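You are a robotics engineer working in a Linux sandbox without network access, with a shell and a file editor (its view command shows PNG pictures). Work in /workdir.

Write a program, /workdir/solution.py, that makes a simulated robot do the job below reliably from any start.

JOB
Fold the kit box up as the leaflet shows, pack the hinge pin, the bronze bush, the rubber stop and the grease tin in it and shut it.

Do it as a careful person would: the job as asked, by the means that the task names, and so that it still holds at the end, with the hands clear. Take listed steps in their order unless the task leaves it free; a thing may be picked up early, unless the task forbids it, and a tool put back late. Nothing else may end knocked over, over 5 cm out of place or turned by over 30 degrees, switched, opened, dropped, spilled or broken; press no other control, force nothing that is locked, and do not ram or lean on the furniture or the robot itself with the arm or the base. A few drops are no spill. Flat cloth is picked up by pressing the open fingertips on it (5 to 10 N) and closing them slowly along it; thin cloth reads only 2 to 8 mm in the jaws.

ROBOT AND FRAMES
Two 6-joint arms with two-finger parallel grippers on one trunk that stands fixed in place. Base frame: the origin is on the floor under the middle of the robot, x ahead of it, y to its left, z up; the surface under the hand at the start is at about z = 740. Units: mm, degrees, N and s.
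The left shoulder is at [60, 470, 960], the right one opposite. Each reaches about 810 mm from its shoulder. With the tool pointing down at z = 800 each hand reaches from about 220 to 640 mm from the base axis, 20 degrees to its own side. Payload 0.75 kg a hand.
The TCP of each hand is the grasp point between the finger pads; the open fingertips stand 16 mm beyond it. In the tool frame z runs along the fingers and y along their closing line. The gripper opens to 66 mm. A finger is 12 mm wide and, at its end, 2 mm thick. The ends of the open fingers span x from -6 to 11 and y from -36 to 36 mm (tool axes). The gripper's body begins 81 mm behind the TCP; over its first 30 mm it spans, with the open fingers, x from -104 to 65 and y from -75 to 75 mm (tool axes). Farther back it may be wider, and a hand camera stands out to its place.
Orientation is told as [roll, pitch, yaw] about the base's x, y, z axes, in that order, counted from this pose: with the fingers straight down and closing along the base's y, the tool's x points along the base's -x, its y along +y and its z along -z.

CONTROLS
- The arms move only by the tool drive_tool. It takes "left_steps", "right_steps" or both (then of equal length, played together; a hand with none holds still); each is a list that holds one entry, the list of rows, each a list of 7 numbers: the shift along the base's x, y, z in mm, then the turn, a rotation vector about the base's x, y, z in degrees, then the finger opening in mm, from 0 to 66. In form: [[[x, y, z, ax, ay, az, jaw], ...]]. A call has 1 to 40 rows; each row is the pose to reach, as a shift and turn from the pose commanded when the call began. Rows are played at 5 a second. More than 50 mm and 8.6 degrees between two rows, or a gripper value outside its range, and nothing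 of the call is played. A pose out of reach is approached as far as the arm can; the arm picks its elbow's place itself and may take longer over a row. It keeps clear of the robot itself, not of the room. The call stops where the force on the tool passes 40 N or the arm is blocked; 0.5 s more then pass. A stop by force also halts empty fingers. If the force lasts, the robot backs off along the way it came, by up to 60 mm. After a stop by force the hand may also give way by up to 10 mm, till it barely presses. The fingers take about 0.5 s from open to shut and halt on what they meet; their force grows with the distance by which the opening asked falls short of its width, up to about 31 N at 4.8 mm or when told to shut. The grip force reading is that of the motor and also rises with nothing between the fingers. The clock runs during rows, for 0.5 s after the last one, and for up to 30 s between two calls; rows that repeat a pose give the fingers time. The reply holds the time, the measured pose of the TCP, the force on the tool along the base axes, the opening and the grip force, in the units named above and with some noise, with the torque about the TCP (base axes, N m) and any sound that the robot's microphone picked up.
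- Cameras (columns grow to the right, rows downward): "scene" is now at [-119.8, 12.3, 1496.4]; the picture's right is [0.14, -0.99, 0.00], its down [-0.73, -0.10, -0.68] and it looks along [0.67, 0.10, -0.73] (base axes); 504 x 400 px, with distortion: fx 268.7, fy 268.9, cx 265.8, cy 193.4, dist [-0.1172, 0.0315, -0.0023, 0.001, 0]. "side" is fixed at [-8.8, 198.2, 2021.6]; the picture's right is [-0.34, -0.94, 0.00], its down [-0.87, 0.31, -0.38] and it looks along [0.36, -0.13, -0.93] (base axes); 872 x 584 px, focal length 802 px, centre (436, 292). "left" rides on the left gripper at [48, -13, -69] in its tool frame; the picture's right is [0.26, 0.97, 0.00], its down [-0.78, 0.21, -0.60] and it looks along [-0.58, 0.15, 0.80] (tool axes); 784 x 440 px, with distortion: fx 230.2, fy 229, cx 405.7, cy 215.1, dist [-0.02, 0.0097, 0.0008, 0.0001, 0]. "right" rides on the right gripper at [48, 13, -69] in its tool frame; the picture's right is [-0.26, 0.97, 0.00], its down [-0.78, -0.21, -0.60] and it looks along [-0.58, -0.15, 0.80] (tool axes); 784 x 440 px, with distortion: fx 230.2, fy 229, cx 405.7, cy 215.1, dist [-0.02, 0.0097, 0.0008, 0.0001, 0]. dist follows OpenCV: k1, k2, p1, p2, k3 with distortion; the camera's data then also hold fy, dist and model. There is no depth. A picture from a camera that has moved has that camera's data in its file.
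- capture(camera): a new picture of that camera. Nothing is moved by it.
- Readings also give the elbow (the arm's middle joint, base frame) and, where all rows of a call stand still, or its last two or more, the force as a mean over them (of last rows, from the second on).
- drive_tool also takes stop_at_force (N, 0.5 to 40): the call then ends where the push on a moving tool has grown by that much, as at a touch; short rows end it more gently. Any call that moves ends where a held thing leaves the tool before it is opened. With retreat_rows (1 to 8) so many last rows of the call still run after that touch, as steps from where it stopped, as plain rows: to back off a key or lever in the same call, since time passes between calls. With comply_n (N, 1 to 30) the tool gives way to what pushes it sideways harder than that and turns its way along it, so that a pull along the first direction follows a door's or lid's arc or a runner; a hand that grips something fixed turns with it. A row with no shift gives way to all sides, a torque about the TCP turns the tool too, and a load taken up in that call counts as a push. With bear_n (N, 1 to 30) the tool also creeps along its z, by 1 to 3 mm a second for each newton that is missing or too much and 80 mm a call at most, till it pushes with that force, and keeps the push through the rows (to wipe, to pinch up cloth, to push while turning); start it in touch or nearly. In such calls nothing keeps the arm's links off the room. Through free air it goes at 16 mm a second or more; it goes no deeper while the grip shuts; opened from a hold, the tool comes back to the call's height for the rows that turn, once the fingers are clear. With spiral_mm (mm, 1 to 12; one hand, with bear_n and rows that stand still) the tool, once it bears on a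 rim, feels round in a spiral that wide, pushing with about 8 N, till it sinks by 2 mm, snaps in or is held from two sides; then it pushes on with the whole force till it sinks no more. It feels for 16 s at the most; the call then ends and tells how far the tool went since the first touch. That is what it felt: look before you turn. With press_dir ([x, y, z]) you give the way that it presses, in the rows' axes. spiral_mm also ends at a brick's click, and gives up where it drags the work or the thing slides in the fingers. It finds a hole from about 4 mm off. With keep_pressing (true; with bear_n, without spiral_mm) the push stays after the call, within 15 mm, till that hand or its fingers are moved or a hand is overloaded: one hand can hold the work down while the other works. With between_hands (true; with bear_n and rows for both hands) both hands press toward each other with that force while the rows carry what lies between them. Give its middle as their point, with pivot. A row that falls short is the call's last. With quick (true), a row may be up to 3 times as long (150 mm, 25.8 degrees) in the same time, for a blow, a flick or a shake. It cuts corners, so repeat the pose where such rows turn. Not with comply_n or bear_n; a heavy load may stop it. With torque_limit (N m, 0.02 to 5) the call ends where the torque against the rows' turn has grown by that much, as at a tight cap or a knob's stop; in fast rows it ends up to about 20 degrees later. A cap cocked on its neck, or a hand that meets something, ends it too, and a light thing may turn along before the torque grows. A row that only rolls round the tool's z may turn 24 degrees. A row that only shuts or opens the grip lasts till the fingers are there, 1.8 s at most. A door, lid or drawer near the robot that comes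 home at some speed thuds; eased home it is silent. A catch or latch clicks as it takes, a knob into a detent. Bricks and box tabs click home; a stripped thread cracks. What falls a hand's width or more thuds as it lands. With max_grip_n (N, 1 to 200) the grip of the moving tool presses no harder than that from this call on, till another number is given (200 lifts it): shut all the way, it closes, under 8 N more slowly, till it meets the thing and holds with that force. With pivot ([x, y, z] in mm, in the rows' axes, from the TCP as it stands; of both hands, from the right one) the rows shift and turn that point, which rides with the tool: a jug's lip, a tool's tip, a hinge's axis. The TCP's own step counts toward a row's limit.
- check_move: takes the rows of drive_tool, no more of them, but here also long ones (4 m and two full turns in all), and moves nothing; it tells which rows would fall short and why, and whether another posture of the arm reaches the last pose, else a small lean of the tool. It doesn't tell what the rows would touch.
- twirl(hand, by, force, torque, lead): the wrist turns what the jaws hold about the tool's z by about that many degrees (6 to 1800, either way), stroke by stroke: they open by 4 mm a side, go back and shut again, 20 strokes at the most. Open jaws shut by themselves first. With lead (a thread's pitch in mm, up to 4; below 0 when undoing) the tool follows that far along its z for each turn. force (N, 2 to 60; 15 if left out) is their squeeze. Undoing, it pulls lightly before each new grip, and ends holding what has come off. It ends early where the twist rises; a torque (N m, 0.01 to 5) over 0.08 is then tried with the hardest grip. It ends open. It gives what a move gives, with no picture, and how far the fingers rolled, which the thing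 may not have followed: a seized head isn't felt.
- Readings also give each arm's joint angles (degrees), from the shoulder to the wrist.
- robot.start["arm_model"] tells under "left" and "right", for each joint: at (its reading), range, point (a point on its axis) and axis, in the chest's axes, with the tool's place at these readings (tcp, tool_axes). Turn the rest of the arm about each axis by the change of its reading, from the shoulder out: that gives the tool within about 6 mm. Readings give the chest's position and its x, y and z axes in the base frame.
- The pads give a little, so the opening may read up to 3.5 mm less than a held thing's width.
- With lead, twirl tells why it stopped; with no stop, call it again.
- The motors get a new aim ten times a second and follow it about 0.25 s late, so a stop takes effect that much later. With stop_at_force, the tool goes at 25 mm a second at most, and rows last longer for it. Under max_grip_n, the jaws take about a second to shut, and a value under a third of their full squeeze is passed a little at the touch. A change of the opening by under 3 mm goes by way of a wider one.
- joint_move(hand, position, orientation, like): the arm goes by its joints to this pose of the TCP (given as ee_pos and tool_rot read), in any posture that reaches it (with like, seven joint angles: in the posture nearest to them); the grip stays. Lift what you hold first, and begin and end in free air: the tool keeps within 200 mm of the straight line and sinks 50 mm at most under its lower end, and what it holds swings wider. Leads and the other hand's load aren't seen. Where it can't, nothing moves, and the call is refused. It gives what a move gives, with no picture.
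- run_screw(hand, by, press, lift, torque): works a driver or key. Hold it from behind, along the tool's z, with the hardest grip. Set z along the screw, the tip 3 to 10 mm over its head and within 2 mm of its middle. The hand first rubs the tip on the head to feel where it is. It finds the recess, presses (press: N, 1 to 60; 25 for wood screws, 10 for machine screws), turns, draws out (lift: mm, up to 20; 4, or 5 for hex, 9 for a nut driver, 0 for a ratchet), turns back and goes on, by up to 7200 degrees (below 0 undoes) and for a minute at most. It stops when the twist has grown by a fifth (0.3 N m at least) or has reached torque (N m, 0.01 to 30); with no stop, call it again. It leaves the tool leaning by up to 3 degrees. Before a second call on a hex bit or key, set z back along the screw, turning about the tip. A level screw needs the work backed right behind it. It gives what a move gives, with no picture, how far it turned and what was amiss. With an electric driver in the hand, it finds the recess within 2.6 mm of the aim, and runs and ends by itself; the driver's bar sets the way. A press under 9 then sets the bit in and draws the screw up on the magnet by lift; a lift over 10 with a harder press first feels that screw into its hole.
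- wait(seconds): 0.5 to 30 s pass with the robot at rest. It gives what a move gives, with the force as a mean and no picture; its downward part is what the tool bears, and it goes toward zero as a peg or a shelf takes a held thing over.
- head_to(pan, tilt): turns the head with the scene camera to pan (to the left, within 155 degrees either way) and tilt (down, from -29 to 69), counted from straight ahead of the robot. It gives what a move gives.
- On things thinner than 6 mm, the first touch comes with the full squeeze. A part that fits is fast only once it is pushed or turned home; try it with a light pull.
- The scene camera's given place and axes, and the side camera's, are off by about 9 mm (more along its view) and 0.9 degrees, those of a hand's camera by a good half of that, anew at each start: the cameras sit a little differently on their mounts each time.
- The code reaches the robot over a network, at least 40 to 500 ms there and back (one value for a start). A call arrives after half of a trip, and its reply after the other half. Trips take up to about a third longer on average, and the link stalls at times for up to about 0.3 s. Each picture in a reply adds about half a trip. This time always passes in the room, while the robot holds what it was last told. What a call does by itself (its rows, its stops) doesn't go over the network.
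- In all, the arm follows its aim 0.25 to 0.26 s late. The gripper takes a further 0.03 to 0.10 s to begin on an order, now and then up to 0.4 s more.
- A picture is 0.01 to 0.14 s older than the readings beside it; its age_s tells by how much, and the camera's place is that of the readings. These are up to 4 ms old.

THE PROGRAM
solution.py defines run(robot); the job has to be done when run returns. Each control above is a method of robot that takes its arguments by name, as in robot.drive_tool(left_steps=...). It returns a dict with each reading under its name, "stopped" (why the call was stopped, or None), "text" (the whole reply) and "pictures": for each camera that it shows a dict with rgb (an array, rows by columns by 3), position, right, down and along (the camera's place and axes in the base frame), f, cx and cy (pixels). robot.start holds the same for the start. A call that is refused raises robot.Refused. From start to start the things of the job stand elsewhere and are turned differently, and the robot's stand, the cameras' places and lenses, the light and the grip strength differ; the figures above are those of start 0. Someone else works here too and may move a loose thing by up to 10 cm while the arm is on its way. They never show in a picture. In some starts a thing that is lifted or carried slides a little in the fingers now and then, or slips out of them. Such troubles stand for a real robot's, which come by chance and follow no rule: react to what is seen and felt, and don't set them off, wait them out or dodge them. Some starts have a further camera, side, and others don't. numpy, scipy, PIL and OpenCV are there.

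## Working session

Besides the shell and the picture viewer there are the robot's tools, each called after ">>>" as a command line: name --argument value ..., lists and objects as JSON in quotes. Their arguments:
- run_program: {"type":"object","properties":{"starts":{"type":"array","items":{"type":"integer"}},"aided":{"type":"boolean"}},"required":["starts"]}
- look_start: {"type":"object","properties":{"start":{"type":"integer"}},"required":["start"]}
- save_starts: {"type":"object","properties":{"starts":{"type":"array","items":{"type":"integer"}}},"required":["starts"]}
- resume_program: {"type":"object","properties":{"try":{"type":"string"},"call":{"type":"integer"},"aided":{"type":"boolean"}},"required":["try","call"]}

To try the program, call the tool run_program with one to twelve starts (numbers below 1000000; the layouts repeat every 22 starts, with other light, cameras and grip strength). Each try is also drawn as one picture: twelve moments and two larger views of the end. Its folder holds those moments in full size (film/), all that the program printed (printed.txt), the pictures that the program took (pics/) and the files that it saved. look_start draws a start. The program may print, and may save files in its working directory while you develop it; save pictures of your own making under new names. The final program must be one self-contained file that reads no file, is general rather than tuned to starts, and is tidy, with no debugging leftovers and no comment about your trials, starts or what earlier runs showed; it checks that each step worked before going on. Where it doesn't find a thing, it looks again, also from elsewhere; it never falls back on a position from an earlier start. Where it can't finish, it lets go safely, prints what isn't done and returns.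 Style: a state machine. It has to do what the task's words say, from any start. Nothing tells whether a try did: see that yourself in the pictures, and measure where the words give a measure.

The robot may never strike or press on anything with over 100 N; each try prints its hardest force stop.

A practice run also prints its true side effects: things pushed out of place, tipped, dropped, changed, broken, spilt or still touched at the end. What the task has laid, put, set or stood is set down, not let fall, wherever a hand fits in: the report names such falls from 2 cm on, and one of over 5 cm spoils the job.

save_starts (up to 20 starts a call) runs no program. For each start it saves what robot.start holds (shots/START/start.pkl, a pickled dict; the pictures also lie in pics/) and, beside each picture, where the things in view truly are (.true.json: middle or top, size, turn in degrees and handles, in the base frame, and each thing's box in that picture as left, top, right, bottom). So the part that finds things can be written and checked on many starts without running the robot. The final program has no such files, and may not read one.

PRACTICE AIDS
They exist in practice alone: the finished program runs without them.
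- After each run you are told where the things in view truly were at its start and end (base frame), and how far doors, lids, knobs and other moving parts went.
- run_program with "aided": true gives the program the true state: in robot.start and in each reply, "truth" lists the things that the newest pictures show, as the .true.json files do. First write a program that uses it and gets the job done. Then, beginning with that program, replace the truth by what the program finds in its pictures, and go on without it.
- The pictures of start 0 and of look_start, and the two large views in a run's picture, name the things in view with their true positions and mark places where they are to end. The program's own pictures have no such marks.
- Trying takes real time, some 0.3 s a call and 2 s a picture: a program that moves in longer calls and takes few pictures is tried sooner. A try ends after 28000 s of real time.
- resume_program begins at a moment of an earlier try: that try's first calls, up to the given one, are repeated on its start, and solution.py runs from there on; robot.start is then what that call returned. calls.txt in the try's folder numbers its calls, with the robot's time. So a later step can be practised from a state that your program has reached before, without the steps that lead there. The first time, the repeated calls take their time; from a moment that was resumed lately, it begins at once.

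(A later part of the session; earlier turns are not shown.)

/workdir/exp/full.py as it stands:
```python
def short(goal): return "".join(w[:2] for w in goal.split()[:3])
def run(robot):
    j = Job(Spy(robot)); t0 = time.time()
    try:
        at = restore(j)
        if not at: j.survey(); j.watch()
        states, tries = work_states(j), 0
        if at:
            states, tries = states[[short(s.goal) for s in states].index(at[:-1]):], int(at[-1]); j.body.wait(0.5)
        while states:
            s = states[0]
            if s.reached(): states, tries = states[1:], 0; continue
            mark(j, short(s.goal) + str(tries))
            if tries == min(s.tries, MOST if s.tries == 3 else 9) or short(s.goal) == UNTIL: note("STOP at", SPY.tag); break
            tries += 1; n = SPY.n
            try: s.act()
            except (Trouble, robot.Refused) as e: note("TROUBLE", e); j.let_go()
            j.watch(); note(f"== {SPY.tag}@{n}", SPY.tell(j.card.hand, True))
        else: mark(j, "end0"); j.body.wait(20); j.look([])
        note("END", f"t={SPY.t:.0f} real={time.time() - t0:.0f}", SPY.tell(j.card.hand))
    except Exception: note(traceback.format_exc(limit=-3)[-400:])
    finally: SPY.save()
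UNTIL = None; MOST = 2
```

>>> run_program --starts '[0,2,5,16,21,32]' --aided true

```text
start 0: the program ran to its end; ended at 783 s after 399 calls; force stops 1, the hardest at 41 N; side effects: none; picture: runs/050_start0/film.png
truly, at the start (base frame, mm): kit box middle [475.0, -29.0, 741.0], turned -8.0 degrees; hinge pin middle [400.0, -307.0, 750.0], turned 39.0 degrees; kit box inside top [476.0, -27.0, 743.0], turned -8.0 degrees; bronze bush middle [646.0, -242.0, 750.0], turned 161.0 degrees; rubber stop middle [330.0, 223.0, 750.0], turned 170.0 degrees; grease tin middle [393.0, 342.0, 750.0], turned 23.0 degrees; kit box left back ear middle [374.0, 86.0, 741.0], turned to 0.0 degrees (shut 90.0, open 0.0); kit box left front ear middle [347.0, -115.0, 741.0], turned to -0.0 degrees (shut 90.0, open 0.0); kit box left lid wing middle [397.0, 184.0, 741.0], turned to 0.0 degrees (shut 90.0, open 0.0); kit box left side middle [360.0, -14.0, 741.0], turned to 0.0 degrees (shut 90.0, open 0.0); kit box inner wall middle [455.0, -184.0, 741.0], turned to -0.0 degrees (shut 90.0, open 0.0); kit box wall top middle [458.0, -157.0, 741.0], turned to -0.0 degrees (shut 90.0, open 0.0); kit box back wall middle [489.0, 71.0, 741.0], turned to -0.0 degrees (shut 90.0, open 0.0); kit box front wall middle [462.0, -129.0, 741.0], turned to -0.0 degrees (shut 90.0, open 0.0); kit box lid middle [502.0, 167.0, 741.0], turned to 0.0 degrees (shut 90.0, open 0.0); kit box lid flap middle [514.0, 257.0, 741.0], turned to 0.0 degrees (shut 90.0, open 0.0)
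truly, at the end (base frame, mm): kit box middle [423.0, -52.0, 741.0], turned -3.0 degrees; hinge pin middle [400.0, -349.0, 750.0], turned 19.0 degrees; kit box inside top [423.0, -50.0, 743.0], turned -3.0 degrees; bronze bush middle [646.0, -242.0, 750.0], turned 161.0 degrees; rubber stop middle [495.0, 351.0, 750.0], turned -60.0 degrees; grease tin middle [393.0, 342.0, 750.0], turned 23.0 degrees; kit box inner wall middle [414.0, -208.0, 746.0], turned to 9.8 degrees (shut 90.0, open 0.0); kit box lid flap middle [440.0, 235.0, 750.0], turned to 24.2 degrees (shut 90.0, open 0.0); kit box wall top middle [415.0, -181.0, 742.0], turned to 1.1 degrees (shut 90.0, open 0.0); kit box left front ear middle [304.0, -140.0, 764.0], turned to -40.7 degrees (shut 90.0, open 0.0); kit box left lid wing middle [331.0, 154.0, 749.0], turned to 24.5 degrees (shut 90.0, open 0.0); kit box front wall middle [417.0, -153.0, 742.0], turned to 0.1 degrees (shut 90.0, open 0.0); kit box lid middle [435.0, 145.0, 742.0], turned to -0.1 degrees (shut 90.0, open 0.0); kit box right front ear middle [520.0, -159.0, 764.0], turned to -15.1 degrees (shut 90.0, open 0.0); kit box left side middle [329.0, -46.0, 766.0], turned to 84.1 degrees (shut 90.0, open 0.0); kit box right lid wing middle [540.0, 142.0, 745.0], turned to 11.9 degrees (shut 90.0, open 0.0)
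truly, parts that move: kit box left back ear turns from 90 (shut) to 0 (open) degrees: 0 at the start, -72.5 to 164.7 on the way, 97.4 at the end; kit box left front ear turns from 90 (shut) to 0 (open) degrees: -0 at the start, -72.6 to -0 on the way, -40.7 at the end; kit box left lid wing turns from 90 (shut) to 0 (open) degrees: 0 at the start, 0 to 57 on the way, 24.5 at the end; kit box left side turns from 90 (shut) to 0 (open) degrees: 0 at the start, 0 to 159 on the way, 84.1 at the end; kit box inner wall turns from 90 (shut) to 0 (open) degrees: -0 at the start, -0 to 30.8 on the way, 9.8 at the end; kit box wall top turns from 90 (shut) to 0 (open) degrees: -0 at the start, -0.1 to 14.9 on the way, 1.1 at the end; kit box back wall turns from 90 (shut) to 0 (open) degrees: -0 at the start, -0.1 to 0.2 on the way, 0.1 at the end; kit box front wall turns from 90 (shut) to 0 (open) degrees: -0 at the start, -0.2 to 0.5 on the way, 0.1 at the end

start 2: the program ran to its end; ended at 244 s after 139 calls; force stops 0; side effects: none; picture: runs/050_start2/film.png
truly, at the start (base frame, mm): kit box middle [383.0, -41.0, 741.0], turned 164.0 degrees; hinge pin middle [456.0, -492.0, 750.0], turned 55.0 degrees; kit box inside top [383.0, -43.0, 743.0], turned 164.0 degrees; bronze bush middle [521.0, -273.0, 750.0], turned -136.0 degrees; rubber stop middle [490.0, 270.0, 750.0], turned 56.0 degrees; grease tin middle [381.0, 247.0, 750.0], turned 94.0 degrees; kit box left lid wing middle [430.0, -263.0, 741.0], turned to 0.0 degrees (shut 90.0, open 0.0); kit box lid middle [329.0, -231.0, 741.0], turned to -0.0 degrees (shut 90.0, open 0.0); kit box lid flap middle [304.0, -319.0, 741.0], turned to 0.0 degrees (shut 90.0, open 0.0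); kit box left back ear middle [467.0, -170.0, 741.0], turned to 0.0 degrees (shut 90.0, open 0.0); kit box back wall middle [355.0, -139.0, 741.0], turned to -0.0 degrees (shut 90.0, open 0.0); kit box right lid wing middle [227.0, -205.0, 741.0], turned to 0.0 degrees (shut 90.0, open 0.0); kit box right front ear middle [299.0, 89.0, 741.0], turned to -0.0 degrees (shut 90.0, open 0.0); kit box wall top middle [418.0, 83.0, 741.0], turned to -0.0 degrees (shut 90.0, open 0.0); kit box inner wall middle [426.0, 109.0, 741.0], turned to -0.0 degrees (shut 90.0, open 0.0); kit box front wall middle [411.0, 56.0, 741.0], turned to -0.0 degrees (shut 90.0, open 0.0)
truly, at the end (base frame, mm): kit box middle [419.0, 57.0, 742.0], turned 177.0 degrees; hinge pin middle [456.0, -492.0, 750.0], turned 55.0 degrees; kit box inside top [419.0, 56.0, 743.0], turned 177.0 degrees; bronze bush middle [521.0, -273.0, 750.0], turned -136.0 degrees; rubber stop middle [494.0, 311.0, 750.0], turned -59.0 degrees; grease tin middle [366.0, 338.0, 750.0], turned 115.0 degrees; kit box lid flap middle [402.0, -231.0, 742.0], turned to 0.1 degrees (shut 90.0, open 0.0); kit box inner wall middle [428.0, 214.0, 742.0], turned to -0.0 degrees (shut 90.0, open 0.0); kit box wall top middle [427.0, 186.0, 742.0], turned to 0.0 degrees (shut 90.0, open 0.0); kit box lid middle [408.0, -140.0, 741.0], turned to 0.0 degrees (shut 90.0, open 0.0); kit box front wall middle [425.0, 158.0, 742.0], turned to 0.0 degrees (shut 90.0, open 0.0); kit box right front ear middle [309.0, 166.0, 742.0], turned to 0.0 degrees (shut 90.0, open 0.0); kit box right lid wing middle [302.0, -137.0, 742.0], turned to 0.9 degrees (shut 90.0, open 0.0); kit box left lid wing middle [513.0, -149.0, 742.0], turned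 to 0.4 degrees (shut 90.0, open 0.0); kit box left front ear middle [541.0, 153.0, 742.0], turned to 0.0 degrees (shut 90.0, open 0.0); kit box back wall middle [413.0, -44.0, 742.0], turned to -0.0 degrees (shut 90.0, open 0.0)
truly, parts that move: kit box left lid wing turns from 90 (shut) to 0 (open) degrees: 0 at the start, 0 to 0.4 on the way, 0.4 at the end; kit box lid turns from 90 (shut) to 0 (open) degrees: -0 at the start, -0 to -0 on the way, 0 at the end; kit box lid flap turns from 90 (shut) to 0 (open) degrees: 0 at the start, 0 to 0.1 on the way, 0.1 at the end; kit box left back ear turns from 90 (shut) to 0 (open) degrees: 0 at the start, 0 to 0.2 on the way, 0.2 at the end; kit box back wall turns from 90 (shut) to 0 (open) degrees: -0 at the start, -0 to -0 on the way, -0 at the end; kit box right lid wing turns from 90 (shut) to 0 (open) degrees: 0 at the start, 0 to 0.9 on the way, 0.9 at the end; kit box right front ear turns from 90 (shut) to 0 (open) degrees: -0 at the start, -0 to -0 on the way, 0 at the end; kit box wall top turns from 90 (shut) to 0 (open) degrees: -0 at the start, -0 to -0 on the way, 0 at the end

start 5: the program ran to its end; ended at 737 s after 367 calls; force stops 2, the hardest at 45 N; side effects: none; picture: runs/050_start5/film.png
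truly, at the start (base frame, mm): kit box middle [471.0, 140.0, 741.0], turned 151.0 degrees; hinge pin middle [665.0, -189.0, 750.0], turned -141.0 degrees; kit box inside top [470.0, 139.0, 743.0], turned 151.0 degrees; bronze bush middle [455.0, -319.0, 750.0], turned -58.0 degrees; rubber stop middle [632.0, 499.0, 750.0], turned -55.0 degrees; grease tin middle [446.0, 457.0, 750.0], turned -84.0 degrees; kit box lid middle [376.0, -33.0, 741.0], turned to -0.0 degrees (shut 90.0, open 0.0); kit box lid flap middle [333.0, -113.0, 741.0], turned to 0.0 degrees (shut 90.0, open 0.0); kit box right lid wing middle [282.0, 15.0, 741.0], turned to 0.0 degrees (shut 90.0, open 0.0); kit box left lid wing middle [468.0, -86.0, 741.0], turned to 0.0 degrees (shut 90.0, open 0.0); kit box back wall middle [422.0, 51.0, 741.0], turned to -0.0 degrees (shut 90.0, open 0.0); kit box right side middle [369.0, 196.0, 741.0], turned to 0.0 degrees (shut 90.0, open 0.0); kit box right back ear middle [321.0, 107.0, 741.0], turned to 0.0 degrees (shut 90.0, open 0.0); kit box right front ear middle [418.0, 286.0, 741.0], turned to -0.0 degrees (shut 90.0, open 0.0); kit box left back ear middle [524.0, -4.0, 741.0], turned to 0.0 degrees (shut 90.0, open 0.0); kit box front wall middle [519.0, 229.0, 741.0], turned to -0.0 degrees (shut 90.0, open 0.0)
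truly, at the end (base frame, mm): kit box middle [423.0, 58.0, 741.0], turned -180.0 degrees; hinge pin middle [665.0, -189.0, 750.0], turned -141.0 degrees; kit box inside top [423.0, 56.0, 743.0], turned -180.0 degrees; bronze bush middle [455.0, -319.0, 750.0], turned -58.0 degrees; rubber stop middle [632.0, 499.0, 750.0], turned -55.0 degrees; grease tin middle [446.0, 457.0, 750.0], turned -84.0 degrees; kit box lid flap middle [423.0, -229.0, 749.0], turned to 23.2 degrees (shut 90.0, open 0.0); kit box inner wall middle [422.0, 214.0, 747.0], turned to 11.7 degrees (shut 90.0, open 0.0); kit box wall top middle [422.0, 187.0, 742.0], turned to 1.0 degrees (shut 90.0, open 0.0); kit box right front ear middle [307.0, 152.0, 762.0], turned to -43.3 degrees (shut 90.0, open 0.0); kit box front wall middle [422.0, 159.0, 742.0], turned to 0.0 degrees (shut 90.0, open 0.0); kit box lid middle [423.0, -139.0, 742.0], turned to -0.0 degrees (shut 90.0, open 0.0); kit box right lid wing middle [319.0, -143.0, 748.0], turned to 21.5 degrees (shut 90.0, open 0.0); kit box left front ear middle [531.0, 158.0, 763.0], turned to -25.4 degrees (shut 90.0, open 0.0); kit box left lid wing middle [528.0, -142.0, 746.0], turned to 14.7 degrees (shut 90.0, open 0.0); kit box right side middle [327.0, 58.0, 766.0], turned to 80.8 degrees (shut 90.0, open 0.0)
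truly, parts that move: kit box lid turns from 90 (shut) to 0 (open) degrees: -0 at the start, -0.2 to 0.1 on the way, -0 at the end; kit box lid flap turns from 90 (shut) to 0 (open) degrees: 0 at the start, 0 to 54.3 on the way, 23.2 at the end; kit box right lid wing turns from 90 (shut) to 0 (open) degrees: 0 at the start, 0 to 49.8 on the way, 21.5 at the end; kit box left lid wing turns from 90 (shut) to 0 (open) degrees: 0 at the start, 0 to 14.7 on the way, 14.7 at the end; kit box back wall turns from 90 (shut) to 0 (open) degrees: -0 at the start, -0.2 to 0.2 on the way, 0 at the end; kit box right side turns from 90 (shut) to 0 (open) degrees: 0 at the start, 0 to 160 on the way, 80.8 at the end; kit box right back ear turns from 90 (shut) to 0 (open) degrees: 0 at the start, -75.9 to 0.2 on the way, -43.2 at the end; kit box right front ear turns from 90 (shut) to 0 (open) degrees: -0 at the start, -76 to 0.2 on the way, -43.3 at the end

start 16: the program ran to its end; ended at 202 s after 140 calls; force stops 0; side effects: none; picture: runs/050_start16/film.png
truly, at the start (base frame, mm): kit box middle [433.0, 60.0, 741.0], turned 33.0 degrees; hinge pin middle [381.0, -380.0, 750.0], turned -134.0 degrees; kit box inside top [432.0, 62.0, 743.0], turned 33.0 degrees; bronze bush middle [405.0, -274.0, 750.0], turned -77.0 degrees; rubber stop middle [564.0, 366.0, 750.0], turned -166.0 degrees; grease tin middle [372.0, 421.0, 750.0], turned 127.0 degrees; kit box right lid wing middle [415.0, 286.0, 741.0], turned to 0.0 degrees (shut 90.0, open 0.0); kit box right back ear middle [477.0, 207.0, 741.0], turned to 0.0 degrees (shut 90.0, open 0.0); kit box lid middle [327.0, 226.0, 741.0], turned to -0.0 degrees (shut 90.0, open 0.0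); kit box back wall middle [379.0, 145.0, 741.0], turned to -0.0 degrees (shut 90.0, open 0.0); kit box lid flap middle [278.0, 304.0, 741.0], turned to 0.0 degrees (shut 90.0, open 0.0); kit box right side middle [531.0, 123.0, 741.0], turned to 0.0 degrees (shut 90.0, open 0.0); kit box left front ear middle [390.0, -89.0, 741.0], turned to -0.0 degrees (shut 90.0, open 0.0); kit box left lid wing middle [236.0, 172.0, 741.0], turned to 0.0 degrees (shut 90.0, open 0.0); kit box left side middle [335.0, -2.0, 741.0], turned to 0.0 degrees (shut 90.0, open 0.0); kit box left back ear middle [281.0, 83.0, 741.0], turned to 0.0 degrees (shut 90.0, open 0.0)
truly, at the end (base frame, mm): kit box middle [414.0, -52.0, 741.0], turned 4.0 degrees; hinge pin middle [381.0, -380.0, 750.0], turned -134.0 degrees; kit box inside top [413.0, -50.0, 743.0], turned 4.0 degrees; bronze bush middle [467.0, -310.0, 750.0], turned 54.0 degrees; rubber stop middle [564.0, 366.0, 750.0], turned -166.0 degrees; grease tin middle [372.0, 421.0, 750.0], turned 127.0 degrees; kit box lid flap middle [392.0, 236.0, 742.0], turned to 0.1 degrees (shut 90.0, open 0.0); kit box inner wall middle [425.0, -208.0, 742.0], turned to 0.0 degrees (shut 90.0, open 0.0); kit box wall top middle [423.0, -181.0, 742.0], turned to 0.0 degrees (shut 90.0, open 0.0); kit box front wall middle [421.0, -153.0, 742.0], turned to 0.0 degrees (shut 90.0, open 0.0); kit box lid middle [399.0, 145.0, 741.0], turned to 0.0 degrees (shut 90.0, open 0.0); kit box left front ear middle [305.0, -162.0, 742.0], turned to 0.0 degrees (shut 90.0, open 0.0); kit box left lid wing middle [294.0, 140.0, 742.0], turned to 0.8 degrees (shut 90.0, open 0.0); kit box right lid wing middle [504.0, 156.0, 742.0], turned to 0.1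 degrees (shut 90.0, open 0.0); kit box right front ear middle [537.0, -146.0, 742.0], turned to 0.0 degrees (shut 90.0, open 0.0); kit box back wall middle [406.0, 49.0, 741.0], turned to -0.0 degrees (shut 90.0, open 0.0)
truly, parts that move: kit box right lid wing turns from 90 (shut) to 0 (open) degrees: 0 at the start, 0 to 0.1 on the way, 0.1 at the end; kit box right back ear turns from 90 (shut) to 0 (open) degrees: 0 at the start, 0 to 0.2 on the way, 0.2 at the end; kit box lid turns from 90 (shut) to 0 (open) degrees: -0 at the start, -0 to -0 on the way, 0 at the end; kit box back wall turns from 90 (shut) to 0 (open) degrees: -0 at the start, -0 to -0 on the way, -0 at the end; kit box lid flap turns from 90 (shut) to 0 (open) degrees: 0 at the start, 0 to 0.1 on the way, 0.1 at the end; kit box right side turns from 90 (shut) to 0 (open) degrees: 0 at the start, 0 to 0.2 on the way, 0.2 at the end; kit box left front ear turns from 90 (shut) to 0 (open) degrees: -0 at the start, -0 to -0 on the way, 0 at the end; kit box left lid wing turns from 90 (shut) to 0 (open) degrees: 0 at the start, 0 to 0.8 on the way, 0.8 at the end

start 21: the program ran to its end; ended at 870 s after 463 calls; force stops 2, the hardest at 48 N; side effects: none; picture: runs/050_start21/film.png
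truly, at the start (base frame, mm): kit box middle [458.0, -141.0, 741.0], turned -2.0 degrees; hinge pin middle [474.0, -462.0, 750.0], turned -102.0 degrees; kit box inside top [458.0, -140.0, 743.0], turned -2.0 degrees; bronze bush middle [336.0, -355.0, 750.0], turned -35.0 degrees; rubber stop middle [322.0, 239.0, 750.0], turned 115.0 degrees; grease tin middle [585.0, 230.0, 750.0], turned -144.0 degrees; kit box left lid wing middle [358.0, 62.0, 741.0], turned to 0.0 degrees (shut 90.0, open 0.0); kit box left back ear middle [345.0, -37.0, 741.0], turned to 0.0 degrees (shut 90.0, open 0.0); kit box lid middle [464.0, 56.0, 741.0], turned to 0.0 degrees (shut 90.0, open 0.0); kit box lid flap middle [466.0, 147.0, 741.0], turned to 0.0 degrees (shut 90.0, open 0.0); kit box back wall middle [461.0, -40.0, 741.0], turned to -0.0 degrees (shut 90.0, open 0.0); kit box left front ear middle [339.0, -240.0, 741.0], turned to -0.0 degrees (shut 90.0, open 0.0); kit box left side middle [342.0, -138.0, 741.0], turned to 0.0 degrees (shut 90.0, open 0.0); kit box inner wall middle [453.0, -298.0, 741.0], turned to -0.0 degrees (shut 90.0, open 0.0); kit box wall top middle [454.0, -271.0, 741.0], turned to -0.0 degrees (shut 90.0, open 0.0); kit box front wall middle [455.0, -243.0, 741.0], turned to -0.0 degrees (shut 90.0, open 0.0)
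truly, at the end (base frame, mm): kit box middle [429.0, -46.0, 741.0], turned -3.0 degrees; hinge pin middle [474.0, -462.0, 750.0], turned -102.0 degrees; kit box inside top [429.0, -45.0, 743.0], turned -3.0 degrees; bronze bush middle [336.0, -355.0, 750.0], turned -35.0 degrees; rubber stop middle [369.0, 355.0, 750.0], turned 160.0 degrees; grease tin middle [585.0, 230.0, 750.0], turned -144.0 degrees; kit box inner wall middle [420.0, -202.0, 746.0], turned to 9.0 degrees (shut 90.0, open 0.0); kit box lid flap middle [445.0, 240.0, 749.0], turned to 22.8 degrees (shut 90.0, open 0.0); kit box wall top middle [422.0, -175.0, 742.0], turned to 1.5 degrees (shut 90.0, open 0.0); kit box left front ear middle [310.0, -135.0, 763.0], turned to -42.2 degrees (shut 90.0, open 0.0); kit box left lid wing middle [336.0, 159.0, 749.0], turned to 23.3 degrees (shut 90.0, open 0.0); kit box front wall middle [423.0, -147.0, 742.0], turned to 0.0 degrees (shut 90.0, open 0.0); kit box lid middle [440.0, 151.0, 742.0], turned to -0.0 degrees (shut 90.0, open 0.0); kit box right front ear middle [536.0, -149.0, 764.0], turned to -37.7 degrees (shut 90.0, open 0.0); kit box right lid wing middle [545.0, 148.0, 746.0], turned to 13.3 degrees (shut 90.0, open 0.0); kit box left side middle [335.0, -41.0, 766.0], turned to 83.0 degrees (shut 90.0, open 0.0)
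truly, parts that move: kit box left lid wing turns from 90 (shut) to 0 (open) degrees: 0 at the start, 0 to 54.9 on the way, 23.3 at the end; kit box left back ear turns from 90 (shut) to 0 (open) degrees: 0 at the start, -77.1 to 164.8 on the way, 97.9 at the end; kit box lid turns from 90 (shut) to 0 (open) degrees: 0 at the start, -0.2 to 0.1 on the way, -0 at the end; kit box lid flap turns from 90 (shut) to 0 (open) degrees: 0 at the start, 0 to 54.3 on the way, 22.8 at the end; kit box back wall turns from 90 (shut) to 0 (open) degrees: -0 at the start, -0.1 to 0.2 on the way, 0 at the end; kit box left front ear turns from 90 (shut) to 0 (open) degrees: -0 at the start, -77.1 to 0.4 on the way, -42.2 at the end; kit box left side turns from 90 (shut) to 0 (open) degrees: 0 at the start, 0 to 160.4 on the way, 83 at the end; kit box inner wall turns from 90 (shut) to 0 (open) degrees: -0 at the start, -0 to 29.7 on the way, 9 at the end

start 32: the program ran to its end; ended at 1424 s after 799 calls; force stops 0; side effects: none; picture: runs/050_start32/film.png
truly, at the start (base frame, mm): kit box middle [398.0, -78.0, 741.0], turned -6.0 degrees; hinge pin middle [347.0, -432.0, 750.0], turned -134.0 degrees; kit box inside top [398.0, -76.0, 743.0], turned -6.0 degrees; bronze bush middle [675.0, -194.0, 750.0], turned -173.0 degrees; rubber stop middle [344.0, 301.0, 750.0], turned -116.0 degrees; grease tin middle [472.0, 345.0, 750.0], turned 21.0 degrees; kit box lid middle [419.0, 118.0, 741.0], turned to 0.0 degrees (shut 90.0, open 0.0); kit box lid flap middle [428.0, 209.0, 741.0], turned to 0.0 degrees (shut 90.0, open 0.0); kit box left lid wing middle [314.0, 132.0, 741.0], turned to 0.0 degrees (shut 90.0, open 0.0); kit box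 back wall middle [409.0, 23.0, 741.0], turned to -0.0 degrees (shut 90.0, open 0.0); kit box right lid wing middle [524.0, 111.0, 741.0], turned to 0.0 degrees (shut 90.0, open 0.0); kit box left back ear middle [293.0, 34.0, 741.0], turned to 0.0 degrees (shut 90.0, open 0.0); kit box right back ear middle [524.0, 10.0, 741.0], turned to 0.0 degrees (shut 90.0, open 0.0); kit box wall top middle [385.0, -206.0, 741.0], turned to -0.0 degrees (shut 90.0, open 0.0); kit box front wall middle [388.0, -179.0, 741.0], turned to -0.0 degrees (shut 90.0, open 0.0); kit box inner wall middle [382.0, -234.0, 741.0], turned to -0.0 degrees (shut 90.0, open 0.0)
truly, at the end (base frame, mm): kit box middle [423.0, -45.0, 741.0], turned 0.0 degrees; hinge pin middle [394.0, -68.0, 753.0], turned 0.0 degrees; kit box inside top [423.0, -43.0, 743.0], turned 0.0 degrees; bronze bush middle [475.0, -72.0, 753.0], turned 126.0 degrees; rubber stop middle [384.0, -22.0, 753.0], turned -100.0 degrees; grease tin middle [465.0, -23.0, 753.0], turned -114.0 degrees; kit box wall top middle [423.0, -119.0, 791.0], turned to 81.4 degrees (shut 90.0, open 0.0); kit box front wall middle [423.0, -122.0, 766.0], turned to 89.5 degrees (shut 90.0, open 0.0); kit box left front ear middle [361.0, -119.0, 765.0], turned to 89.6 degrees (shut 90.0, open 0.0); kit box inner wall middle [423.0, -115.0, 767.0], turned to 97.7 degrees (shut 90.0, open 0.0); kit box lid flap middle [423.0, -110.0, 768.0], turned to 86.5 degrees (shut 90.0, open 0.0); kit box right front ear middle [485.0, -118.0, 766.0], turned to 89.6 degrees (shut 90.0, open 0.0); kit box lid middle [423.0, -38.0, 789.0], turned to 93.2 degrees (shut 90.0, open 0.0); kit box left lid wing middle [338.0, -41.0, 771.0], turned to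 97.4 degrees (shut 90.0, open 0.0); kit box left side middle [332.0, -45.0, 766.0], turned to 91.3 degrees (shut 90.0, open 0.0); kit box back wall middle [422.0, 32.0, 766.0], turned to 87.6 degrees (shut 90.0, open 0.0)
truly, parts that move: kit box lid turns from 90 (shut) to 0 (open) degrees: 0 at the start, -0.3 to 93.2 on the way, 93.2 at the end; kit box lid flap turns from 90 (shut) to 0 (open) degrees: 0 at the start, -14.4 to 105.4 on the way, 86.5 at the end; kit box left lid wing turns from 90 (shut) to 0 (open) degrees: 0 at the start, 0 to 162.8 on the way, 97.4 at the end; kit box back wall turns from 90 (shut) to 0 (open) degrees: -0 at the start, -1.2 to 90.8 on the way, 87.6 at the end; kit box right lid wing turns from 90 (shut) to 0 (open) degrees: 0 at the start, 0 to 161.2 on the way, 96.2 at the end; kit box left back ear turns from 90 (shut) to 0 (open) degrees: 0 at the start, -71.5 to 163 on the way, 93.9 at the end; kit box right back ear turns from 90 (shut) to 0 (open) degrees: 0 at the start, -26.7 to 165.3 on the way, 90.7 at the end; kit box wall top turns from 90 (shut) to 0 (open) degrees: -0 at the start, -0 to 100.4 on the way, 81.4 at the end
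```

```bash
cd /workdir; cat > nt.sh <<'E'
#!/bin/bash
# ./nt.sh [-v] [pattern of run dirs]: notes of the last run
cd /workdir; skip='^  \. '; [ "$1" = -v ] && { skip='^xxxx'; shift; }
n=${1:-$(ls runs | tail -1 | cut -c1-3)}; for d in runs/${n}*; do echo "#### $d"; grep -vE "$skip|^(cal|left \[|right \[|\[[0-9], [0-9]\])" $d/notes.txt | sed -E "s/ +/ /g; s/\[ /[/g; s/\. / /g; s/\.\]/]/g; s/ #[0-9]+ box/ /; s/-0\b/0/g"; done
E
ls runs | tail -7
```

```text
049_start10
050_start0
050_start16
050_start2
050_start21
050_start32
050_start5
```

```bash
cd /workdir && ls && wc -l src/*.py exp/dev.py exp/full.py && cat nt.sh build.sh
```

```text
__pycache__
bak
build.sh
exp
lib.py
nt.sh
pics
runs
shots
solution.py
src
start0
sub.py
vw.py
   58 src/00_head.py
  258 src/10_arm.py
  175 src/20_card.py
   25 src/22_parts.py
   63 src/25_room.py
  229 src/30_sight.py
  135 src/35_moves.py
  472 src/40_job.py
   57 src/50_states.py
  124 exp/dev.py
   23 exp/full.py
 1619 total
#!/bin/bash
# ./nt.sh [-v] [pattern of run dirs]: notes of the last run
cd /workdir; skip='^  \. '; [ "$1" = -v ] && { skip='^xxxx'; shift; }
n=${1:-$(ls runs | tail -1 | cut -c1-3)}; for d in runs/${n}*; do echo "#### $d"; grep -vE "$skip|^(cal|left \[|right \[|\[[0-9], [0-9]\])" $d/notes.txt | sed -E "s/ +/ /g; s/\[ /[/g; s/\. / /g; s/\.\]/]/g; s/ #[0-9]+ box/ /; s/-0\b/0/g"; done
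#!/bin/bash
# ./build.sh exp/eN.py [runs/NNN_startS mark] : practice build (optionally to resume at a mark);  lib.py is for offline use
cd /workdir
(cat src/*.py exp/dev.py; echo "OFFLINE=True") > lib.py
[ -n "$1" ] && cat src/*.py exp/dev.py $1 > solution.py
[ -n "$2" ] && python3 - "$2" "$3" <<'P'
import sys,pickle,base64
n,s=pickle.load(open(sys.argv[1]+'/marks.pkl','rb'))[sys.argv[2]]
open('solution.py','a').write(f"\nRESUME={base64.b64encode(pickle.dumps((sys.argv[2],n,s)))!r}\n"); print('resume at call',n)
P
python3 -m py_compile solution.py
```

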